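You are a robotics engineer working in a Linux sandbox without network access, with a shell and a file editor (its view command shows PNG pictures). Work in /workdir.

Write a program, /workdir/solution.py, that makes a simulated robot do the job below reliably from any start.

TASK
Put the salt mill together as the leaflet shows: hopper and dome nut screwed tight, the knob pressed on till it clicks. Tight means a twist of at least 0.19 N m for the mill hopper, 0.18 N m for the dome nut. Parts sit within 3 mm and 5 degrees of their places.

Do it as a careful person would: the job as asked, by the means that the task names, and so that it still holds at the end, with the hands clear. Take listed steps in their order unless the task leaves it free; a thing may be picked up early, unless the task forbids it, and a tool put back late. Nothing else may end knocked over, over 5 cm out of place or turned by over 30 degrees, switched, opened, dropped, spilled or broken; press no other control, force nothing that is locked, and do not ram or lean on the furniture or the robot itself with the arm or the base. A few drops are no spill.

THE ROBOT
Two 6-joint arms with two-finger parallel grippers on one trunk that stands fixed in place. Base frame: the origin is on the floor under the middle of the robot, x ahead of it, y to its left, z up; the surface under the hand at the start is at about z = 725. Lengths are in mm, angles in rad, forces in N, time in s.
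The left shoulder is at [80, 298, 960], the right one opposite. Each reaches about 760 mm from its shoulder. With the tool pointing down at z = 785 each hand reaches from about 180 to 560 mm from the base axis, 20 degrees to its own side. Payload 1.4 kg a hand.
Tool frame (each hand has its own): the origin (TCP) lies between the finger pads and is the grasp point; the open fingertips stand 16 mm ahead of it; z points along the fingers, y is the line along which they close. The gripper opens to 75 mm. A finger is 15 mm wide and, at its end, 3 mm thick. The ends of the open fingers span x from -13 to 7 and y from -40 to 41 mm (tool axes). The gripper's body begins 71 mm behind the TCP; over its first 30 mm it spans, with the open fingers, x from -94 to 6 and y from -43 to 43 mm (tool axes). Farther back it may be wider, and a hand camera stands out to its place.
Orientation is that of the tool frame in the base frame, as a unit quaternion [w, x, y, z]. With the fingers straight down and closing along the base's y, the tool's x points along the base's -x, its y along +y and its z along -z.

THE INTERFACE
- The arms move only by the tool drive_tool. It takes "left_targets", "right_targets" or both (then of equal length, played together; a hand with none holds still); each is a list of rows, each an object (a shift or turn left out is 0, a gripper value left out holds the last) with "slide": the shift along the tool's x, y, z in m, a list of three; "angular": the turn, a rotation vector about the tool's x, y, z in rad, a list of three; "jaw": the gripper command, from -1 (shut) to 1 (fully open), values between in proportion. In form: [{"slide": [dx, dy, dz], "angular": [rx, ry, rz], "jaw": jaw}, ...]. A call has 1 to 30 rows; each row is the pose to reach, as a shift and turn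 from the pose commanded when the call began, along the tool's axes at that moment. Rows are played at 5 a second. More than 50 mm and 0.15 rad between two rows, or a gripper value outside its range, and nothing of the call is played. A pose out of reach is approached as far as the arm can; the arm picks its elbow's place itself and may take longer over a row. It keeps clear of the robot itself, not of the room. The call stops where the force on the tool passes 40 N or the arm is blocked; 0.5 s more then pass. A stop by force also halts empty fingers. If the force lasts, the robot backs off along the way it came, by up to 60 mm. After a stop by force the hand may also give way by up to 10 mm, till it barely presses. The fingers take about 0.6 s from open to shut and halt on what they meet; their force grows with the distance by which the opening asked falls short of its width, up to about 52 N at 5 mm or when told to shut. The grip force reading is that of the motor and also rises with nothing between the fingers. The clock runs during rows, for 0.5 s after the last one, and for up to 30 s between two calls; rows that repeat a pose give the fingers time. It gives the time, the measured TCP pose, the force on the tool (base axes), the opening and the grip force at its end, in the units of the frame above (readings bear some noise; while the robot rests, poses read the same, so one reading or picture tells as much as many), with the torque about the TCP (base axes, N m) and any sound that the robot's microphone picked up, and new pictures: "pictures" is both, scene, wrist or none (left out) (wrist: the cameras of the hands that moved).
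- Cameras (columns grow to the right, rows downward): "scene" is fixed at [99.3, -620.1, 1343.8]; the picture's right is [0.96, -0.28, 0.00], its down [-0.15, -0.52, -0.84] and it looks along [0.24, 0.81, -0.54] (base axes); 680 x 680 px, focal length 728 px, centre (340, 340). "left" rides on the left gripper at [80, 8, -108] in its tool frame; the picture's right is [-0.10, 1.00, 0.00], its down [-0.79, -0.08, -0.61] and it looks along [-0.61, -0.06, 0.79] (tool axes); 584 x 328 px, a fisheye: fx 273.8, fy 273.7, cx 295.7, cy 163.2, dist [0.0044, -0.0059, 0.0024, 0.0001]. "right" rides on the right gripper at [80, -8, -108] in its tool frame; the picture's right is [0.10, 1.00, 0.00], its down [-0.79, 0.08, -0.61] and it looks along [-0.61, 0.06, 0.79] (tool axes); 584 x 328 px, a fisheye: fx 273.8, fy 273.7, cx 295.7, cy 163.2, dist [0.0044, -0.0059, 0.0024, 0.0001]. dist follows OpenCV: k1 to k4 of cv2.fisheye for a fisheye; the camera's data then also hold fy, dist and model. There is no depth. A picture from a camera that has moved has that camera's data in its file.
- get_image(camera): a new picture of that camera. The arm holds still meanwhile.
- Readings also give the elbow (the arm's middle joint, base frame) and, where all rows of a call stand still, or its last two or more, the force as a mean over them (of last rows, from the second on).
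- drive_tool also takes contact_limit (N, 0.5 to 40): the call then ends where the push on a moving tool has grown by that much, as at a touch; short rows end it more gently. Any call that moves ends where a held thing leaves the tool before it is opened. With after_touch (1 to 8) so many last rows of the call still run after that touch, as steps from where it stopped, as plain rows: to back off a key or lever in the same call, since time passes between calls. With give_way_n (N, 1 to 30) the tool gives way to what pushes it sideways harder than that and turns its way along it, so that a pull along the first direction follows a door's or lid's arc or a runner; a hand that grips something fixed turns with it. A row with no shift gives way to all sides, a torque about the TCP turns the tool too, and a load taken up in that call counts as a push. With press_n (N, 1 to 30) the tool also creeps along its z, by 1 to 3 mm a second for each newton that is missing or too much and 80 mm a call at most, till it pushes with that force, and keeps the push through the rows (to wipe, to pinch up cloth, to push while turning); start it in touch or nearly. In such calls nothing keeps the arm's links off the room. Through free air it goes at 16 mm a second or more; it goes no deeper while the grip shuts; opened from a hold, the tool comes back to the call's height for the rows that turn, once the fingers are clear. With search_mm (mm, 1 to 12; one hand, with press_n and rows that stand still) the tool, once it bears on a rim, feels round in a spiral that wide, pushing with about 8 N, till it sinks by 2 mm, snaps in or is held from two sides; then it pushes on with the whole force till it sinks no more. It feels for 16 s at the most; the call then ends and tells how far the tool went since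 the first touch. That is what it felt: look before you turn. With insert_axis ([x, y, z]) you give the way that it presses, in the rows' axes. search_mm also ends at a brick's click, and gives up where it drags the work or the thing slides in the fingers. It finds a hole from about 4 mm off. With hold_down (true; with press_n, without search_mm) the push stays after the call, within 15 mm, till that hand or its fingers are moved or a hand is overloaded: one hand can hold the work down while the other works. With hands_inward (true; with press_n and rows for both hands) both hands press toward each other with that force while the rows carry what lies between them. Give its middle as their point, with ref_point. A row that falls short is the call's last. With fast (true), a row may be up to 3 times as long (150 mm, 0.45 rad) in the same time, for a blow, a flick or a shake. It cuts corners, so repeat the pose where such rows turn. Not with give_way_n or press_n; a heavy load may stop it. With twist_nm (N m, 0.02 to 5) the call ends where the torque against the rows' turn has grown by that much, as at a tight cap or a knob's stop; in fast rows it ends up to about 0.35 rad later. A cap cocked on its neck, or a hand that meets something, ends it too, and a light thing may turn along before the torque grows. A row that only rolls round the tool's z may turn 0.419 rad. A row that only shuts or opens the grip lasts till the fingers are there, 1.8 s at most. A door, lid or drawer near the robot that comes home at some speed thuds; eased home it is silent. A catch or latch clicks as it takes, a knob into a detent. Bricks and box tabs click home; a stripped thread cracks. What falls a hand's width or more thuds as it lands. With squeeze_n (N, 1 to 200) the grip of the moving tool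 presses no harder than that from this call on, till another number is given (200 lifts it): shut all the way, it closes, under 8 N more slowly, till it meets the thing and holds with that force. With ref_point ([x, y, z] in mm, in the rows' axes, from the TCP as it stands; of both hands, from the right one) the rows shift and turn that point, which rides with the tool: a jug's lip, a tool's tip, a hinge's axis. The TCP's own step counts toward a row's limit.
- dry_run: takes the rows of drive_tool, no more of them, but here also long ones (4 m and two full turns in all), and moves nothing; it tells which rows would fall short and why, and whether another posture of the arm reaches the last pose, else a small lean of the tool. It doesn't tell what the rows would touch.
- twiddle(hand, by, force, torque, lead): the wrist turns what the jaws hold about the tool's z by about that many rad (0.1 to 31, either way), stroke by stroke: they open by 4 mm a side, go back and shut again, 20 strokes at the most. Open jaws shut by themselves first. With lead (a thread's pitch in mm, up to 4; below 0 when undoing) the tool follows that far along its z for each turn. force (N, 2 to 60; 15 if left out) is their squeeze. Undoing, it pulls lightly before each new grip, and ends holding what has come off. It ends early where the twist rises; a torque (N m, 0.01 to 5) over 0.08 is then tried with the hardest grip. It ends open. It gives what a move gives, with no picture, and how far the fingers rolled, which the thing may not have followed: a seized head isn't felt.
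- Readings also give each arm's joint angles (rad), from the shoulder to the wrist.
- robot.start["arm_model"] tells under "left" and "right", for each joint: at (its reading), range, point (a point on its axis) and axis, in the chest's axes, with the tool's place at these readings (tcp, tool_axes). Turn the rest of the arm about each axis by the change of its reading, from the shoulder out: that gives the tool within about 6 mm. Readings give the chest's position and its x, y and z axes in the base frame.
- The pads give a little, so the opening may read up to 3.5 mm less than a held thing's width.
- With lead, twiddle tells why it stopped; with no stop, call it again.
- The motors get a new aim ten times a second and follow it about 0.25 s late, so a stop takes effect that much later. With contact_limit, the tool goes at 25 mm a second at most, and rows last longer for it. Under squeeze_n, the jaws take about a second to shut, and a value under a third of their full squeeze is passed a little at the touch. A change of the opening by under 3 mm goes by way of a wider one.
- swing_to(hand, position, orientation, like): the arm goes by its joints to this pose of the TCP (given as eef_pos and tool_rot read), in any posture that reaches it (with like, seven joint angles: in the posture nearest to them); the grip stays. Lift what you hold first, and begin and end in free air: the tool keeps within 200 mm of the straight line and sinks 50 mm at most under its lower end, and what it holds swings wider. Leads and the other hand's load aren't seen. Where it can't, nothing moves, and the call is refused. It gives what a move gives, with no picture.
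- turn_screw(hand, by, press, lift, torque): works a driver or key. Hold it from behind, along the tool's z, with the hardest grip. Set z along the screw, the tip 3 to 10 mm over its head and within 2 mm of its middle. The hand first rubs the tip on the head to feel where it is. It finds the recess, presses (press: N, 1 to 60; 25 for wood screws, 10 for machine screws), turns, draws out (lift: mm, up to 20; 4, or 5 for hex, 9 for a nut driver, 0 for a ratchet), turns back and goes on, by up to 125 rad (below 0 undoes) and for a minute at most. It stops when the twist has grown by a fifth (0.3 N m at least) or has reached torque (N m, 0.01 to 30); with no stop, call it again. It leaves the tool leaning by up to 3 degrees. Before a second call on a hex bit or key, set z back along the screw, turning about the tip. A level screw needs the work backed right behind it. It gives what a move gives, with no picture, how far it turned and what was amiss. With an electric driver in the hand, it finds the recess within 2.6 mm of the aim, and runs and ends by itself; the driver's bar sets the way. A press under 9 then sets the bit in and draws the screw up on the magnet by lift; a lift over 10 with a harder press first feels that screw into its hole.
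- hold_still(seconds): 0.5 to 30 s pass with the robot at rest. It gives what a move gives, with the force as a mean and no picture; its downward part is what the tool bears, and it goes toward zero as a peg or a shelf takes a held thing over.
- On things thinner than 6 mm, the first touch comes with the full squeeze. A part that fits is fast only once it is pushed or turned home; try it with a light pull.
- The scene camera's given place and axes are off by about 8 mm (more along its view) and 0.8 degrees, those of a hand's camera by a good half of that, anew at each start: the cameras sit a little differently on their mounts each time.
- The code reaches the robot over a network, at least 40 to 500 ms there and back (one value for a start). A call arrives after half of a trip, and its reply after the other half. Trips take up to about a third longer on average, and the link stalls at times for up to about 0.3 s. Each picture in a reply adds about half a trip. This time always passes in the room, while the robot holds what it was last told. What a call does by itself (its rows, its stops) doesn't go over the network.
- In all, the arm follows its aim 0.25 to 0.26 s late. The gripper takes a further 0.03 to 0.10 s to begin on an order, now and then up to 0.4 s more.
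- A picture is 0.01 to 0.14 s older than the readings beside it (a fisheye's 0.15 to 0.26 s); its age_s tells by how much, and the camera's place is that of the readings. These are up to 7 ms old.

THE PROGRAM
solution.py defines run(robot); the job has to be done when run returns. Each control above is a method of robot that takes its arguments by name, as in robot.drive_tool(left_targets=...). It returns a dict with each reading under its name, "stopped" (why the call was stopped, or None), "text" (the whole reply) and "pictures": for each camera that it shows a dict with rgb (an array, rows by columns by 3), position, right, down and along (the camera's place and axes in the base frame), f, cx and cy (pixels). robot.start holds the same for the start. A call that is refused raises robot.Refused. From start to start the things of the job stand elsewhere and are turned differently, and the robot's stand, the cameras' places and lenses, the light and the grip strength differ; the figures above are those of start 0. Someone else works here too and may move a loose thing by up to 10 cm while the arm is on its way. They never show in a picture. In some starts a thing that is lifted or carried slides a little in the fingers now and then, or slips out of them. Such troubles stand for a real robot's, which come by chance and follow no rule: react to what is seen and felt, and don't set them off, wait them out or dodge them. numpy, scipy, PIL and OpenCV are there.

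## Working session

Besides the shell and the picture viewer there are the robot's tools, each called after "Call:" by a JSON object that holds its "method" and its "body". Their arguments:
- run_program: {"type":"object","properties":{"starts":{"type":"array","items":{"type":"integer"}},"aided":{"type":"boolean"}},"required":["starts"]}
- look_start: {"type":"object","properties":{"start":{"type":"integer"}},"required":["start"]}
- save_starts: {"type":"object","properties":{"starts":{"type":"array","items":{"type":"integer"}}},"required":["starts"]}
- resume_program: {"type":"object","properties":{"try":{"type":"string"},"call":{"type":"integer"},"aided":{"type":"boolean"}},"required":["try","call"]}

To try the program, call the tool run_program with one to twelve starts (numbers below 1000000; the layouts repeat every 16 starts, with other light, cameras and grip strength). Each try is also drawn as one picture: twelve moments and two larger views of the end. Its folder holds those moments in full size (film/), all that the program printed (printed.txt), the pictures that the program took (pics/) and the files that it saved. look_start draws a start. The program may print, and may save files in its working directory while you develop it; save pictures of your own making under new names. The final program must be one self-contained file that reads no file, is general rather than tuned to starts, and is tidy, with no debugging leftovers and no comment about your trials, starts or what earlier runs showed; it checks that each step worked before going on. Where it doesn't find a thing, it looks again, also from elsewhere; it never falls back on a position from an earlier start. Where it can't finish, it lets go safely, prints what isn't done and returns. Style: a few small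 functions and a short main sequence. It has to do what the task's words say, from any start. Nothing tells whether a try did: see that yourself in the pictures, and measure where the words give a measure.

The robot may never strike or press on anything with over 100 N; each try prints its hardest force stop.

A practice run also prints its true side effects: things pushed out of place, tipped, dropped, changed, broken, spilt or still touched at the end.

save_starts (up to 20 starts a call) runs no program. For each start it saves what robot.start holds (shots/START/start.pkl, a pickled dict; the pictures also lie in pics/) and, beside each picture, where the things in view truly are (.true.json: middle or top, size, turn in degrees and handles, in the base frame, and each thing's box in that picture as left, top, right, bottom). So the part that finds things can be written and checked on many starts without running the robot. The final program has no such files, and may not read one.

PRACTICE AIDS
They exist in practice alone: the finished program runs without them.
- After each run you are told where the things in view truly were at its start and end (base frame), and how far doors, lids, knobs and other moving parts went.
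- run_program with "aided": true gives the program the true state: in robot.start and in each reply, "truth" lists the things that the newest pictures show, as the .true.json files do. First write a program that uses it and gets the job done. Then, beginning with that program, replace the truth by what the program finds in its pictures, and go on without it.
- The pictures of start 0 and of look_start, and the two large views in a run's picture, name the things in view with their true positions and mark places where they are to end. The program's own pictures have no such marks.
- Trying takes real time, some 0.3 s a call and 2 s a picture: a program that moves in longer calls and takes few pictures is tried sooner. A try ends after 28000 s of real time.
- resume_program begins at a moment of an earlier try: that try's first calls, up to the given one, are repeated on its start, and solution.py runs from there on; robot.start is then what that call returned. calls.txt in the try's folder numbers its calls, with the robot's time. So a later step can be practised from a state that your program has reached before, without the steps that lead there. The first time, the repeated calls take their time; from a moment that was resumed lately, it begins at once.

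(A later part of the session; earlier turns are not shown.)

```bash
cd /workdir; cat src/e_find.py src/f_bench.py
```

```text
# ---------------------------------------------------------------- finding things on the table

CELL, MARGIN = 1.5, 90


class Plan:
    """The edges that several views agree on, as maps seen from above, one for each height."""

    def __init__(self, views, low, high):
        self.views, self.maps = views, {}
        self.grid = np.stack(np.meshgrid(*[np.arange(a, b, CELL) for a, b in zip(low, high)], indexing="ij"), -1)

    def edges_at(self, height):
        if height not in self.maps:
            points = np.dstack([self.grid, np.full(self.grid.shape[:2], TABLE + height)])[::4, ::4]
            size = np.array(points.shape[1::-1]) * 4
            stretch = lambda coarse: cv2.warpAffine(coarse.astype(np.float32), np.eye(2, 3) * 4, size, borderMode=cv2.BORDER_REPLICATE)
            total, weights = 0, 0.3
            for view in self.views:
                pixels, offset = stretch(view.pixels(points)), view.pose[:3, 3] - points
                weight = stretch(offset[..., 2] * 300 ** 2 / np.linalg.norm(offset, axis=2) ** 3).clip(0, 2)
                weight *= cv2.remap(view.free, pixels, None, cv2.INTER_NEAREST)
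                tones = cv2.remap(view.tones, pixels, None, cv2.INTER_LINEAR)
                slope = cv2.Sobel(tones, -1, 0, 1) + 1j * cv2.Sobel(tones, -1, 1, 0)
                total = total + weight * (slope ** 2).sum(2) / ((np.abs(slope) ** 2).sum(2) + 9)
                weights = weights + weight
            self.maps[height] = [np.pad(cv2.GaussianBlur(part / weights, (0, 0), 0.8), MARGIN) for part in (total.real, total.imag)]
        return self.maps[height]

    def candidates(self, shape, poses, count):
        """The likeliest places of a shape that rests on the table in one of the given poses."""
        best, which = np.zeros(self.grid.shape[:2], np.float32), np.zeros(self.grid.shape[:2], int)
        for k, pose in enumerate(poses):
            starts, ends = edges_of(shape, pose, np.array([9.0, 5, 3000]), 4.5)
            points, along = (starts + ends) / 2, (ends - starts) @ [1, 1j, 0]
            seen = (np.abs(along) > 1.5) & (distance_to([(shape, pose)], points + SIGHT_LINE * UP) > -0.6).all(0)
            seen &= distance_to([(shape, pose)], points + 9 * UP) > 0.5
            score = np.zeros_like(best)
            for point, way in zip(points[seen], -(along[seen] / np.abs(along[seen])) ** 2):
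                i, j = np.round(point[:2] / CELL).astype(int) + MARGIN
                for edges, factor in zip(self.edges_at(5 * round(point[2] / 5)), (way.real, way.imag)):
                    cv2.scaleAdd(edges[i:i + score.shape[0], j:j + score.shape[1]], factor, score, score)
            score /= seen.sum()
            which[score > best] = k
            best = np.maximum(best, score)
        peaks = np.argwhere((best == cv2.dilate(best, np.ones((13, 13)))) & (best > 0))
        peaks = peaks[np.argsort(-best[tuple(peaks.T)])[:count]]
        return [(best[i, j], moved(poses[which[i, j]], (*self.grid[i, j], TABLE))) for i, j in peaks]

    def discolour(self, shape, pose, views):
        """A penalty for a colour that is not the shape's."""
        if shape.tint is None:
            return 0
        table = np.dstack([self.grid, np.full(self.grid.shape[:2], TABLE)])[::12, ::12].reshape(-1, 3)
        tints = [view.colour(apply(pose, shape.inside)) - view.colour(table[view.sees(table)]) for view in views]
        return max(0, np.linalg.norm(np.median(tints, 0) - shape.tint) - 0.2)


# ---------------------------------------------------------------- the bench: where things are, and ways between them

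# What stands around the work, from the foot of the mill's base: leaflet, shelf, bottles and the neighbouring tables.
SURROUNDINGS = Shape(Hull([(x, y, z) for x, z in ((86, 0), (170, 212), (280, 0)) for y in (-265, 245)]),
                     box((105, 600), (-310, 900), (278, 700)), box((-117, 280), (303, 470), (0, 208)),
                     box((-190, 280), (370, 900), (0, 60)), box((-260, 400), (-800, -288), (-50, 16)),
                     box((-200, 400), (-800, -335), (0, 62)))
TRUNK = Shape(box((-150, 105), (-150, 150), (0, 1080)), box((-150, 90), (-100, 100), (1080, 1400)))
TABLE_LOW, TABLE_HIGH = np.array([-235, -280]), np.array([85, 300])
YAWS = {"base": range(-24, 25, 4), "drawer": range(0, 360, 6), "crank": range(0, 360, 5), "spindle rest": range(0, 90, 6)}
FIRST_LOOKS = ((330, 260, 990, -45, 20, 15), (340, 150, 985, 20, 35, 0), (330, 30, 975, 0, 12, 10),
               (320, 60, 1040, -25, 30, 10), (330, 170, 965, -5, -5, 0))
CLOSER_LOOKS = ((-170, 170, 900, 0, 0, 0), (-180, 30, 890, -15, 5, 10), (-70, 60, 910, -35, 25, 0),
                (-120, 120, 880, 25, 40, -10), (-50, 190, 920, -10, 22, 15), (-110, 180, 900, -70, 15, 0))

# Balls (x, y, z, radius) that fill a finger and the rest of the hand, in the tool's frame.
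FINGER_BALLS = np.array([(x, r, z, r) for z, r, xs in ((14.5, 1.7, (5.5, -2)), (6, 3, (4, -8)), (-4, 4, (3, -6, -15)),
                         (-18, 6, (1, -12, -25)), (-35, 9.5, (-2, -20, -40)), (-50, 13, (-6, -30, -55, -80))) for x in xs])
HAND_BALLS = np.array([(x, y, -75, 20) for x in (-14, -44, -74) for y in (-27, 0, 27)] + [(-88, 0, -94, 20)]
                      + [(-44, 0, z, 33) for z in (-110, -140, -170)] + [(x, 0, -123, 11) for x in (5, 30, 55)]
                      + [(90, y, -120, 19) for y in (-9, 9)])
LINK_BALLS = [(3, (x, 0, z), 37) for x, z in ((-80, 74), (-50, 74), (-60, 35), (0, 0))] + [
    (2, (-60, 0, z), 40) for z in (50, 100, 150, 200)] + [(2, (0, 0, 0), 55)]


def mirrored(side, x, y, z, yaw, pitch, roll, origin=(0, 0)):
    """A pose given for the left hand, for either hand."""
    sign = -SIGN[side]
    return tool((origin[0] + x, origin[1] + sign * y, z), sign * yaw, pitch, sign * roll)


def balls_of(frames, opening):
    """An arm as balls, the fingers' first."""
    hand = np.vstack([(FINGER_BALLS + [0, opening / 2, 0, 0]) * [1, sign, 1, 1] for sign in (-1, 1)] + [HAND_BALLS])
    return np.vstack([np.c_[apply(frames[6], hand[:, :3]), hand[:, 3]]]
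                     + [np.r_[apply(frames[link], centre), radius] for link, centre, radius in LINK_BALLS])


def clearest(views, shape, pose):
    points = apply(pose, shape.inside)
    return sorted(views, key=lambda view: -view.sees(points).mean() / np.linalg.norm(view.pose[:3, 3] - pose[:3, 3]))[:6]


class Bench:
    """What the robot knows of the table, and its ways of looking and moving there."""

    def __init__(self, robot):
        self.arms = {side: Arm(robot, side) for side in SIGN}
        self.poses, self.room = {}, [(TRUNK, np.eye(4))]
        self.sight, self.origin, self.built = None, None, ["base"]

    def things(self, *but):
        return [(SHAPES[name], pose) for name, pose in self.poses.items() if name not in but]

    def other(self, arm):
        return self.arms["left" if arm.side == "right" else "right"]

    def clearance(self, arm, poses, opening, things, theirs=None, load=None):
        """The room that the arm has at each pose of the hand."""
        postures = [arm.frames(np.clip(arm.joints_at(pose), LOWEST - 0.1, HIGHEST + 0.1)) for pose in poses]
        balls = np.array([balls_of(frames, opening) for frames in postures])
        room = distance_to(things + self.room, balls[..., :3], 80)
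        body = slice(2 * len(FINGER_BALLS), None)
        room[:, body] = np.minimum(room[:, body], balls[:, body, 2] - TABLE)
        if theirs is not None:
            room = np.minimum(room, (cdist(balls[..., :3].reshape(-1, 3), theirs[:, :3]) - theirs[:, 3] - 10).min(1).reshape(room.shape))
        room = (room - balls[..., 3]).min(1)
        if load is not None:
            carried = np.array([apply(frames[6], load) for frames in postures])
            room = np.minimum(room, distance_to(things + self.room, carried, 40).min(1) - 2)
        return room

    def travel(self, arm, goal, opening=None):
        """Moves the hand to goal by the clearest of several ways up, over and down."""
        load = apply(arm.grip, SHAPES[arm.held].inside) if arm.held else None
        start, other, ways = arm.pose, self.other(arm), []
        theirs = balls_of(other.frames(other.joints), other.opening)
        for rise, pull in product((0, 40, 90, 150), (0, 90)):
            top = max(start[2, 3], goal[2, 3]) + rise
            corners = [start] + [moved(pose, (-pull, 0, top - pose[2, 3])) for pose in (start, goal)] + [goal]
            for way in [corners] + [[start, goal]] * (rise + pull == 0):
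                poses = [pose for a, b in zip(way, way[1:]) for pose in between(a, b, 28)]
                room = self.clearance(arm, poses, max(opening or 0, arm.opening), self.things(), theirs, load)
                strain = sum(max(0, -slack(arm.joints_at(pose))) for pose in poses)
                ways.append(((np.maximum(28 - room, 0) ** 2).sum() + 3 * len(poses) + 300 * strain, room, poses))
        _, room, poses = min(ways, key=lambda way: way[0])
        if room.min() < min(-3, room[0] - 3):
            raise Trouble("no free way")
        slow_end = between(poses[-2], poses[-1], 10) if len(poses) > 1 else poses
        arm.follow(poses[:-1] + slow_end, opening, rest=2)
        arm.learn_sag(arm.readings_at(([start] + poses)[-2]))

    def park(self, arm):
        goal = mirrored(arm.side, 300, 350, 1020, 0, 10, 0)
        if np.linalg.norm(goal - arm.pose) > 40:
            self.travel(arm, goal)

    def look(self, arm):
        view = self.sight.locate(arm.picture())
        arm.errors, arm.play = self.sight.errors[arm.side], view.play
        return view

    def pictures_from(self, looks, origin=(0, 0)):
        views = []
        for arm in self.arms.values():
            self.park(self.other(arm))
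            for look in looks:
                poses = [moved(mirrored(arm.side, *look, origin), rise * UP) for rise in range(0, 121, 30)]
                self.travel(arm, poses[self.clearance(arm, poses, 75, self.things()).clip(max=20).argmax()], 75)
                views.append(arm.picture())
        return views

    def calibrate(self, views):
        self.sight = Sight(views)
        for arm in self.arms.values():
            arm.errors = self.sight.errors[arm.side]

    def level(self, views):
        """Corrects the robot's stand so that the things found have their feet on the table."""
        feet = np.array([pose[:3, 3] for name, pose in self.poses.items() if name != "spindle"])
        middle = feet.mean(0)
        slope = np.linalg.lstsq(feet[:, :2] - middle[:2], feet[:, 2] - middle[2], rcond=None)[0]
        change = frame((*middle[:2], TABLE), rot([-slope[1], slope[0], 0])) @ frame(-middle)
        self.poses = {name: upright(apply(change, pose[:3, 3]), heading(pose)) for name, pose in self.poses.items()}
        self.sight.points = apply(change, self.sight.points)
        for item in views + list(self.arms.values()):
            item.stand = change @ item.stand
        for view in views:
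            view.place(self.sight.errors[view.side])

    def find_base(self, views):
        self.calibrate(views)
        if not self.find("base", Plan(views, (300, -200), (720, 300))):
            raise Trouble("the base was not found")
        self.level(views)

    def survey(self):
        """Calibrates both arms by sight, and finds the base and then all other things."""
        views = self.pictures_from(FIRST_LOOKS)
        self.find_base(views)
        self.origin = self.poses["base"][:2, 3]
        self.room.append((SURROUNDINGS, frame((*self.origin, TABLE))))
        views += self.pictures_from(CLOSER_LOOKS, self.origin)
        self.find_base(views)
        self.find_loose(views)
        self.level(views)

    def find_loose(self, views):
        self.poses = {name: self.poses[name] for name in self.built}
        plan = Plan(views, self.origin + TABLE_LOW, self.origin + TABLE_HIGH)
        for name in SHAPES:
            if name not in self.built:
                self.find(name, plan)

    def search(self):
        """Looks over the table again for the loose things."""
        self.find_loose([self.sight.locate(view) for view in self.pictures_from(CLOSER_LOOKS, self.origin)])

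    def find(self, name, plan):
        """Seeks a thing in a plan of the table, by its edges and its colour."""
        shape, others, found = SHAPES[name], self.things(name), []
        if name == "spindle":
            candidates = [(0.5, moved(self.poses["spindle rest"], 6 * UP))]
        else:
            candidates = [(score, pose) for score, pose in plan.candidates(shape, [upright((0, 0, 0), yaw) for yaw in np.radians(YAWS.get(name, [0]))], 24)
                          if distance_to(others, apply(pose, shape.inside), -99).min() > 0]
        for score, pose in candidates[:6]:
            if found and max(merit for merit, _ in found) > 0.6 and score < 0.6 * candidates[0][0]:
                break
            views = clearest(plan.views, shape, pose)
            motion, quality = fit([(shape, pose)], views, np.r_[2, 2, 2, 0, 0, 0.04 * (name in YAWS)], others, pose[:3, 3])
            found.append((quality + score / 2 - plan.discolour(shape, motion @ pose, views), motion @ pose))
        score, pose = max(found, key=lambda pair: pair[0], default=(0, None))
        if score > 0.45:
            self.poses[name] = pose
        return score > 0.45

    def measure(self, names, views, shift=3.0, height=1.2, lean=0.0, spin=0.05, along=()):
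        """Corrects the pose of things, as one body, from views; things named in along go with them. Tells if they are there."""
        spread = np.r_[shift, shift, height, lean, lean, spin * (names[0] in YAWS)]
        motion, quality = fit([(SHAPES[name], self.poses[name]) for name in names], views, spread,
                              self.things(*names) + self.loads(), self.poses[names[0]][:3, 3])
        self.note("measure", names, views, motion, quality)
        if quality > 0.2:
            self.poses.update({name: motion @ self.poses[name] for name in {*names, *along}})
        return quality > 0.2

    def loads(self):
        return [(SHAPES[arm.held], arm.pose @ arm.grip) for arm in self.arms.values() if arm.held]

    def measure_grip(self, arm, views, shift=1.5, lean=0.03):
        """Corrects the pose of the held part in the hand; tells if it is there."""
        hand = views[0].hand
        spread = np.r_[shift, 0.8, shift, 0.008, lean, 0.03 * (arm.held in YAWS)]
        motion, quality = fit([(SHAPES[arm.held], hand @ arm.grip)], views, spread, self.things(), apply(hand, (0, 0, 10)),
                              turn(2, np.radians(tool_angles(hand)[0])))
        self.note("grip", [arm.held], views, motion, quality)
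        if quality > 0.15:
            arm.grip = inverse(hand) @ motion @ hand @ arm.grip
        return quality > 0.15
```

```bash
cd /workdir; cat src/g_hands.py src/h_steps.py
```

```text
# ---------------------------------------------------------------- picking up and putting down

Grip = namedtuple("Grip", "point width opening lift yaws pitches")
ANY, PITCHES = range(0, 360, 15), (20, 27, 34, 41)

# Where the fingertips hold each part, its width there, the opening to come with, the hand's way up and its headings.
GRIPS = {
    "base": Grip((0, 0, 73), 47.4, 68, 30, ANY, PITCHES),
    "drawer": Grip((-22, 0, 22), 56, 75, 40, (0, 180), (27, 34)),
    "burr ring": Grip((0, 0, 10.5), 35.4, 55, 32, ANY, PITCHES),
    "spindle": Grip((0, 0, 52), 12, 36, 35, ANY, PITCHES),
    "hopper": Grip((0, 0, 34), 57.4, 75, 40, ANY, PITCHES),
    "lid": Grip((0, 0, 12.5), 26, 46, 32, ANY, PITCHES),
    "collar": Grip((0, 0, 2.5), 33.2, 53, 30, ANY, PITCHES),
    "crank": Grip((0, 0, 2.5), 24.4, 44, 35, (-40, -20, 0, 20, 40, 140, 160, 180, 200, 220), PITCHES),
    "dome nut": Grip((0, 0, 3), 26.2, 46, 35, ANY, PITCHES),
    "knob": Grip((0, 0, 13), 29.6, 50, 40, ANY, PITCHES),
}
FINGERTIP = np.array([1.5, 0, 16])
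Choice = namedtuple("Choice", "cost arm grasp goal")


def grasp_of(name, yaw, pitch):
    """The hand's pose in the part's frame."""
    return tool(GRIPS[name].point, yaw, pitch) @ frame(-FINGERTIP)


def spun(pose, yaws):
    return [pose @ upright((0, 0, 0), yaw) for yaw in np.radians(yaws)]


class Hands(Bench):
    """Picks parts up and puts them down."""

    def awkwardness(self, arm, name, hand, rise, known):
        """The cost of having the hand at a pose and rise mm above it; over 50 it cannot be done."""
        key = (arm.side, rise, *np.round(hand[:3], 1).ravel() + 0.0)
        if key not in known:
            poses = [hand, moved(hand, rise * UP)]
            joints = [arm.joints_at(pose) for pose in poses]
            free = min(map(slack, joints))
            room = self.clearance(arm, poses, GRIPS[name].opening, self.things(name)).min() if free > 0 else 0
            known[key] = 99 if room < 2 else ((max(0, 16 - room) / 5) ** 2 + (max(0, 0.3 - free) / 0.15) ** 2
                                              + (joints[0][5] / 1.3) ** 2 + ((tool_angles(hand)[1] - 18) / 20) ** 2)
        return known[key]

    def choose(self, name, start, goals, hover=30, known=None, sweep=(0,)):
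        """The best arm and grasp for bringing a part from start to one of the goals."""
        grip, known, best = GRIPS[name], {} if known is None else known, Choice(50, None, None, None)
        for arm, yaw, pitch in product(self.arms.values(), grip.yaws, grip.pitches):
            grasp = grasp_of(name, yaw, pitch)
            cost = self.awkwardness(arm, name, start @ grasp, grip.lift, known)
            for goal in goals if cost < best.cost else ():
                total = cost + max(self.awkwardness(arm, name, moved(pose, 14 * UP) @ grasp, hover - 14, known) for pose in spun(goal, sweep))
                if total < best.cost:
                    best = Choice(total, arm, grasp, goal)
        return best

    def free_spots(self, name, keep_free=()):
        """A few free places on the table for a part, the nearer the better."""
        shape, here = SHAPES[name], self.poses[name][:3, 3]
        low, high = self.origin + TABLE_LOW, self.origin + TABLE_HIGH
        spots = np.array(list(product(np.arange(low[0], high[0], 12), np.arange(low[1], high[1], 12), [TABLE])))
        room = distance_to(self.things(name) + self.room + list(keep_free), spots + 4 * UP, 150)
        room = np.minimum(room, np.minimum(spots[:, :2] - low, high - spots[:, :2]).min(1) + 12) - shape.half[:2].max()
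        merit, chosen = np.minimum(room, 45) - 0.05 * np.linalg.norm(spots - here, axis=1), []
        while len(chosen) < 5 and room[merit.argmax()] > 12:
            chosen.append(spots[merit.argmax()])
            merit[np.linalg.norm(spots - chosen[-1], axis=1) < 50] = -999
        return [upright(spot) @ frame(-shape.middle * [1, 1, 0]) for spot in chosen]

    def pick(self, name, choice):
        """Grips a part that stands on the table."""
        arm, grip = choice.arm, GRIPS[name]
        self.park(self.other(arm))
        self.travel(arm, moved(self.poses[name] @ choice.grasp, grip.lift * UP), grip.opening)
        if not self.measure([name], [self.look(arm)]):
            self.search()
            raise Trouble(f"the {name} had been moved")
        hand = self.poses[name] @ choice.grasp
        arm.go(moved(hand, 6 * UP), 12)
        arm.go(hand, 4)
        arm.settle(hand, FINGERTIP, 1.2, 1.5, 5)
        arm.jaws(0, squeeze_n=200)
        if not grip.width - 4.5 < arm.opening < grip.width + 2:
            arm.jaws(grip.opening)
            arm.rise(grip.lift)
            raise Trouble(f"the fingers missed the {name}")
        arm.held, arm.grip = name, inverse(arm.pose) @ self.poses.pop(name)
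        arm.grip[1, 3] -= apply(arm.grip, grip.point)[1]
        self.measure_grip(arm, [self.look(arm)], lean=0.005)

    def ease(self, arm, opening):
        """Takes the push off the hand, then opens it."""
        arm.drive([arm.q + arm.sag + np.clip(arm.aim - arm.q - arm.sag, -FRICTION / 2, FRICTION / 2)])
        arm.jaws(opening)

    def let_go(self, arm, rise=30):
        name = arm.held
        self.poses[name], arm.held = arm.pose @ arm.grip, None
        self.ease(arm, min(75, arm.opening + 16))
        arm.rise(rise)
        return name

    def put_down(self, arm, goal):
        """Stands the held part on the table."""
        self.travel(arm, moved(goal, 22 * UP) @ inverse(arm.grip))
        arm.go(moved(goal, -1.5 * UP) @ inverse(arm.grip), 6)
        name = self.let_go(arm, GRIPS[arm.held].lift)
        self.poses[name] = upright((*self.poses[name][:2, 3], TABLE), heading(self.poses[name]) * (name in YAWS))
        self.measure([name], [self.look(arm)])

    def set_aside(self, name, keep_free=(), then=(), sweep=(0,)):
        """Moves a part to a free place; with then, to one from which it can be brought to one of those goals."""
        known, options, middle = {}, [], frame(SHAPES[name].middle * [1, 1, 0])
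        for spot in self.free_spots(name, keep_free):
            for goal in spun(spot @ middle, range(0, 360, 30)):
                goal = goal @ inverse(middle)
                choice = self.choose(name, self.poses[name], [goal], known=known)
                further = self.choose(name, goal, then, 30, known, sweep).cost if then and choice.arm else 0
                options.append((choice.cost + further, choice))
            if min(cost for cost, _ in options) < 5:
                break
        cost, choice = min(options, key=lambda option: option[0], default=(99, None))
        if choice is None or choice.arm is None:
            raise Trouble(f"there is no way to move the {name}")
        self.pick(name, choice)
        choice.arm.rise(25)
        self.put_down(choice.arm, choice.goal)

    def clear(self, zone, but):
        """Sets aside the parts that stand in a zone."""
        for name in self.standing_in(zone, but):
            self.set_aside(name, zone)

    def standing_in(self, zone, but):
        return [name for name, pose in self.poses.items()
                if name not in but and distance_to(zone, apply(pose, SHAPES[name].inside)).min() < 0]

    def fetch(self, name, goals, hover, keep_free=(), sweep=(0,)):
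        """Picks a part up so that it can be brought to one of the goals; returns the arm and that goal."""
        choice = self.choose(name, self.poses[name], goals, hover, sweep=sweep)
        for bearable in (20, 30, 49):
            if choice.cost > bearable:
                self.set_aside(name, keep_free, [moved(goal, (hover - 30) * UP) for goal in goals], sweep)
                choice = self.choose(name, self.poses[name], goals, hover, sweep=sweep)
        if choice.arm is None:
            raise Trouble(f"the {name} is out of reach")
        self.pick(name, choice)
        choice.arm.rise(25, 6)
        return choice.arm, choice.goal


# ---------------------------------------------------------------- putting the mill together

# For each stacked part, the heights of its foot over the base's: coming in, being aligned, and seated.
Fit = namedtuple("Fit", "over entry seat")
FITS = {
    "burr ring": Fit(104, 85, 72.5),
    "spindle": Fit(110, 85, 62.5),
    "hopper": Fit(199, 85, 78),
    "lid": Fit(201, 186, 122),
    "collar": Fit(201, 186, 146),
    "crank": Fit(201, 186, 155),
    "dome nut": Fit(201, 186, 172),
    "knob": Fit(196, 179, 167),
}
DRAWER_HOME = frame((-5.6, 0, 11.5))
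CORRIDOR = Shape(box((-175, -58), (-52, 52), (0, 100)))
ELBOW_ROOM = Shape(box((-95, 80), (-85, 85), (0, 100)))
MILL_WEIGHT, TIGHT = 11.0, 0.36


class Assembly(Hands):
    """The steps of the leaflet."""

    def watch(self, arm, hands, point):
        """Puts the other camera where it sees a point from the side, clear of arm with its hand at any of hands."""
        watcher, options = self.other(arm), []
        busy = np.vstack([balls_of(arm.frames(arm.joints_at(hand)), arm.opening + 16) for hand in hands])
        for away, bearing, rise, aside, pitch in product((150, 180, 215), range(-110, 111, 15), (0.4, 0.7), (-42, -25, 0, 25, 42), (15, 32)):
            pose = tool((0, 0, 0), bearing + aside, pitch)
            eye = point + turn(2, np.radians(bearing)) @ [-away, 0, away * rise]
            pose[:3, 3] = eye - apply(pose, camera_mount(watcher.side)[:3, 3])
            sight = (point - eye) @ (pose @ camera_mount(watcher.side))[:3, :3]
            across = abs(np.sin(np.radians(bearing - tool_angles(hands[0])[0])))
            if -0.45 < sight[1] / sight[2] < (0.25 if abs(aside) > 30 else 0.0):
                options.append((np.hypot(1, rise) * away / (across + 0.05), eye, pose))
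        for _, eye, pose in sorted(options, key=lambda option: option[0]):
            if (slack(watcher.joints_at(pose)) > 0.12 and self.clearance(watcher, [pose], 0, self.things(), busy)[0] > 18
                    and distance_to(hand_shapes(hands[0], arm.opening), np.linspace(eye, point, 20)[:-5]).min() > 0):
                self.travel(watcher, pose, 0)
                return [watcher]
        return []

    def locate_mill(self, anchor, views):
        if not self.measure(self.built, views, 2.0, 1.0, spin=0.02):
            raise Trouble("the mill is not where it stood")
        if anchor != "base":
            self.measure([anchor], views, 0.8, 0.4, 0.01, 0.05)

    def insert_drawer(self):
        """Slides the drawer half-way in; held askew, it enters with one corner and is then guided by that side."""
        corridor = [(CORRIDOR, self.poses["base"])]
        self.clear(corridor, ("base", "drawer"))
        arm, _ = self.fetch("drawer", [self.poses["base"] @ frame((-100, 0, 10))], 45, corridor)
        rear = lambda x, y, z, yaw: self.poses["base"] @ upright((x, y, z), yaw) @ frame((-39, 0, 0)) @ inverse(arm.grip)
        for side in (1, -1, 1):
            self.travel(arm, rear(-75, 0, 55, 0))
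            views = [self.look(arm)]
            self.measure_grip(arm, views)
            self.locate_mill("base", views)
            arm.follow(between(arm.pose, rear(-54, -4 * side, 16, -0.14 * side), 8))
            arm.go(rear(-54, -4 * side, 10, -0.14 * side), 2)
            arm.settle(rear(-54, -4 * side, 10, -0.14 * side), apply(arm.grip, (39, 0, 0)), 1.5, 1.2, 4)
            self.note("rear", ["drawer"], apply(inverse(self.poses["base"]) @ arm.pose @ arm.grip, (39, 0, 0)))
            way = [arm.pose] + [rear(x, y * side, 9, yaw * side) for x, y, yaw in
                                ((-43, -4, -0.14), (-42, 4, -0.14), (-34, 3, -0.07), (-25, 0, 0))]
            arm.follow([pose for a, b in zip(way, way[1:]) for pose in between(a, b, 2.5)])
            self.note("rear", ["drawer"], apply(inverse(self.poses["base"]) @ arm.pose @ arm.grip, (39, 0, 0)))
            if apply(inverse(self.poses["base"]) @ arm.pose @ arm.grip, (39, 0, 0))[0] > -37:
                break
            arm.go(rear(-65, 0, 14, 0), 5)
        else:
            raise Trouble("the drawer does not enter its bay")
        arm.go(rear(-4, 0, 10, 0), 4)
        self.note("rear", ["drawer"], apply(inverse(self.poses["base"]) @ arm.pose @ arm.grip, (39, 0, 0)))
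        self.let_go(arm, 45)
        self.poses["drawer"] = self.poses["base"] @ frame(((inverse(self.poses["base"]) @ self.poses["drawer"])[0, 3], 0, 10))
        self.built.append("drawer")

    def drawer_gap(self, arm):
        """How far the drawer stands out, by sight."""
        views = [self.look(arm)]
        self.measure(["base"], views, 2, 0.5, spin=0.02, along=self.built)
        motion, quality = fit([(SHAPES["drawer"], self.poses["drawer"])], views, np.r_[4, 0.3, 0.2, 0, 0, 0.003],
                              self.things("drawer"), self.poses["drawer"][:3, 3], self.poses["base"][:3, :3])
        self.poses["drawer"] = motion @ self.poses["drawer"]
        self.note("drawer", ["drawer"], views, motion, quality)
        return (inverse(self.poses["base"] @ DRAWER_HOME) @ self.poses["drawer"])[0, 3] * -1

    def shut_drawer(self):
        """Pushes the drawer home by its knob."""
        behind = lambda gap, up=0: self.poses["base"] @ DRAWER_HOME @ tool((-67 - gap, 0, 19 + up), 0, 32) @ frame(-FINGERTIP)
        gap = -(inverse(self.poses["base"] @ DRAWER_HOME) @ self.poses["drawer"])[0, 3]
        arm = max(self.arms.values(), key=lambda arm: slack(arm.joints_at(behind(gap))))
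        self.park(self.other(arm))
        for _ in range(3):
            self.travel(arm, behind(gap + 14, 40), 60)
            gap = self.drawer_gap(arm)
            if gap < 1.2:
                return
            arm.jaws(0)
            arm.go(behind(gap + 12), 10)
            arm.go(behind(6), 5)
            arm.go(behind(-2), 2, force=self.poses["base"][:3, 0] * 1.5)
            self.note("pushed", ["drawer"], (inverse(behind(0)) @ arm.pose)[:3, 3])
            self.poses["drawer"], gap = self.poses["base"] @ DRAWER_HOME, 0
            arm.go(behind(14), 6)
        raise Trouble("the drawer does not go home")

    def draw_near(self):
        """Slides the base, with most of its weight on the hand, to where both arms can work above it."""
        start, options = self.poses["base"], []
        for x, y in product(min(self.origin[0] - 40, 460) - np.array([0, 15]), range(-45, 46, 15)):
            way = [upright(spot) for spot in np.linspace(start[:3, 3], (x, y, TABLE), 6)]
            zone = [(ELBOW_ROOM, pose) for pose in way[1:]]
            names = self.standing_in(zone, self.built)
            options.append((len(names) + 50 * ("spindle rest" in names) + abs(y) / 30 + np.linalg.norm(way[-1] - start) / 100, zone))
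        zone = min(options, key=lambda option: option[0])[1]
        self.clear(zone, self.built + ["spindle rest", "spindle"])
        goal, drawer = zone[-1][1], inverse(self.poses["base"]) @ self.poses["drawer"]
        choice = self.choose("base", self.poses["base"], [goal])
        if choice.arm is None:
            raise Trouble("the base is out of reach")
        arm = choice.arm
        self.pick("base", choice)
        hand = arm.pose
        for share in (0.25, 0.5, 0.75, 1):
            arm.drive([arm.readings_at(hand) + arm.lead(arm.q, share * MILL_WEIGHT * UP)] * 2)
        self.note("lifted", ["base"], arm.pose[:3, 3] - hand[:3, 3])
        arm.go(goal @ inverse(arm.grip), 6, force=MILL_WEIGHT * UP)
        self.note("slid", ["base"], (arm.pose @ arm.grip)[:3, 3] - goal[:3, 3], tilt(arm.pose @ arm.grip))
        rest = arm.readings_at(upright((*(arm.pose @ arm.grip)[:2, 3], TABLE)) @ inverse(arm.grip))
        arm.drive(list(np.linspace(arm.aim, rest, 9)[1:]) + [rest])
        self.let_go(arm, 45)
        self.poses["base"] = upright((*self.poses["base"][:2, 3], TABLE), heading(self.poses["base"]))
        self.poses["drawer"] = self.poses["base"] @ drawer
        self.measure(self.built, [self.look(arm)], 4)

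    def lower(self, arm, hand, depth):
        """Lowers the hand from a pose by depth; where the part catches, it feels round. Returns what is missing."""
        foot, radius = lambda: ((hand - arm.pose) @ arm.grip)[:3, 3], 0
        while foot()[2] < depth - 0.7 and radius < 6:
            before = foot()[2]
            low = moved(hand, -min(before + (5 if before < 8 or radius else 10), depth + 3) * UP)
            spiral = [moved(low, radius * (1 - a / 26) * np.r_[np.cos(a), np.sin(a), 0]) for a in np.arange(0, 13, 0.8) if radius]
            arm.follow(between(arm.pose, low, 2.5) + spiral + [low] * bool(radius), force=-1.0 * UP * bool(radius))
            self.note("sunk", [arm.held], foot(), radius)
            radius = 0 if foot()[2] > before + 1.5 else radius + 1.5
        return depth - foot()[2]

    def target(self, name):
        """The point on the table under the place of a part."""
        anchor, point = ("crank", (70, 0, 20)) if name == "knob" else ("spindle", (0, 0, 121)) if FITS[name].entry > 150 else ("base", (0, 0, 0))
        return anchor, np.r_[apply(self.poses[anchor], point)[:2], self.poses["base"][2, 3]]

    def offer(self, name, yaws=ANY, sweep=(0,)):
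        """Fetches a part and holds it just over its place, as both cameras see it; returns the arm, its way and the watchers."""
        fits, (anchor, spot) = FITS[name], self.target(name)
        arm, goal = self.fetch(name, spun(upright(spot + fits.seat * UP, heading(self.poses["base"])), yaws), fits.over - fits.seat,
                               [(ELBOW_ROOM, self.poses["base"])], sweep)
        hand = lambda height, yaw=0: upright(self.target(name)[1] + height * UP, heading(goal) + yaw) @ inverse(arm.grip)
        self.travel(arm, hand(fits.over))
        watchers = self.watch(arm, [hand(fits.over), hand(fits.entry), hand(fits.seat)], spot + fits.entry * UP)
        arm.go(hand(fits.entry + 7), 10)
        for _ in range(2):
            views = [self.look(eye) for eye in (arm, *watchers)]
            self.locate_mill(anchor, views)
            if not self.measure_grip(arm, views):
                raise Trouble(f"the {name} is not seen in the hand")
            arm.go(hand(fits.entry), 2)
            arm.settle(hand(fits.entry), arm.grip[:3, 3], 0.8, 2, 4)
            self.note("offered", [name], ((hand(fits.entry) - arm.pose) @ arm.grip)[:3, 3])
        return arm, hand, watchers

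    def leave(self, arm, watchers):
        """Lets go of a part on the mill and tells at what height it is seen."""
        name = self.let_go(arm, 25)
        self.poses[name] = upright((*self.target(name)[1][:2], self.poses[name][2, 3]), heading(self.poses[name]))
        self.built.append(name)
        self.measure([name], [self.look(eye) for eye in (arm, *watchers)], 1, 3, 0.02)
        return self.poses[name][2, 3] - self.poses["base"][2, 3]

    def stack(self, name):
        arm, hand, watchers = self.offer(name)
        self.note("short", [name], self.lower(arm, hand(FITS[name].entry), FITS[name].entry - FITS[name].seat))
        self.note("height", [name], self.leave(arm, watchers))

    def strokes(self, name, height):
        """An arm, its poses round a part on the mill's axis by heading, and the headings that a stroke can span."""
        options, spot, yaws = [], self.target(name)[1], np.arange(-130, 131, 10)
        for arm, pitch in product(self.arms.values(), (15, 20, 25, 30)):
            hand = lambda yaw, rise=0, pitch=pitch: tool(spot + (height + rise) * UP, yaw, pitch) @ frame(-FINGERTIP)
            free = self.clearance(arm, list(map(hand, yaws)), GRIPS[name].opening, self.things(name)) > 4
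            free &= [slack(arm.joints_at(hand(yaw))) > 0.12 for yaw in yaws]
            ahead = np.degrees(np.arctan2(*(spot - shoulder(arm.side))[1::-1]))
            span = [min(60, np.abs(yaws - ahead)[~free & (sign * (yaws - ahead) > -10)].min(initial=99) - 10) for sign in (-1, 1)]
            options.append((sum(span) - 2 * pitch - 99 * (min(span) < 12), arm, hand, ahead + span[1], ahead, ahead - span[0]))
        return max(options, key=lambda option: option[0])[1:]

    def tighten(self, arm, hand, yaw):
        """Turns on in small steps; tells if the torque that the wrist's springs show has reached TIGHT."""
        arm.go(hand(yaw - 2), 2)
        for _ in range(25):
            frames = arm.frames(arm.joints)
            share = np.linalg.solve(jacobian(arm.side, frames, apply(frames[6], FINGERTIP)), -np.eye(6)[5])
            torque = (share * STIFFNESS * (arm.aim - arm.q - np.sign(share) * FRICTION))[4:].sum()
            self.note("torque", [], torque, tool_angles(arm.pose)[0], share * 100, (arm.aim - arm.q) * 1000)
            if torque > TIGHT:
                return True
            arm.drive([arm.aim + share * np.clip((TIGHT + 0.08 - torque) / STIFFNESS[5], 0.012, 0.03)] * 2)
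        return False

    def screw(self, name, height, squeeze):
        """Runs a part down its thread with light strokes, then tightens it."""
        arm, hand, first, ahead, last = self.strokes(name, height)
        opening, start = GRIPS[name].opening, first
        self.note("strokes", [name], first, ahead, last, tool_angles(hand(0)))
        self.park(self.other(arm))
        self.travel(arm, hand(first, 25), opening)
        self.look(arm)
        for _ in range(20):
            arm.go(hand(start), 6)
            arm.settle(hand(start), FINGERTIP, 1.5, 2, 3)
            arm.jaws(0, squeeze_n=squeeze if start == first else 200)
            if start == first:
                try:
                    arm.follow([hand(yaw, -1) for yaw in np.arange(first - 6, last - 1, -6)], force=-2 * UP, twist_nm=0.15)
                except Trouble:
                    start = ahead + 10
                self.note("stroke", [name], arm.opening)
            elif self.tighten(arm, hand, start):
                break
            else:
                start = first
            self.ease(arm, opening)
        else:
            raise Trouble(f"the {name} does not get tight")
        self.ease(arm, opening)
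        arm.rise(30)
```

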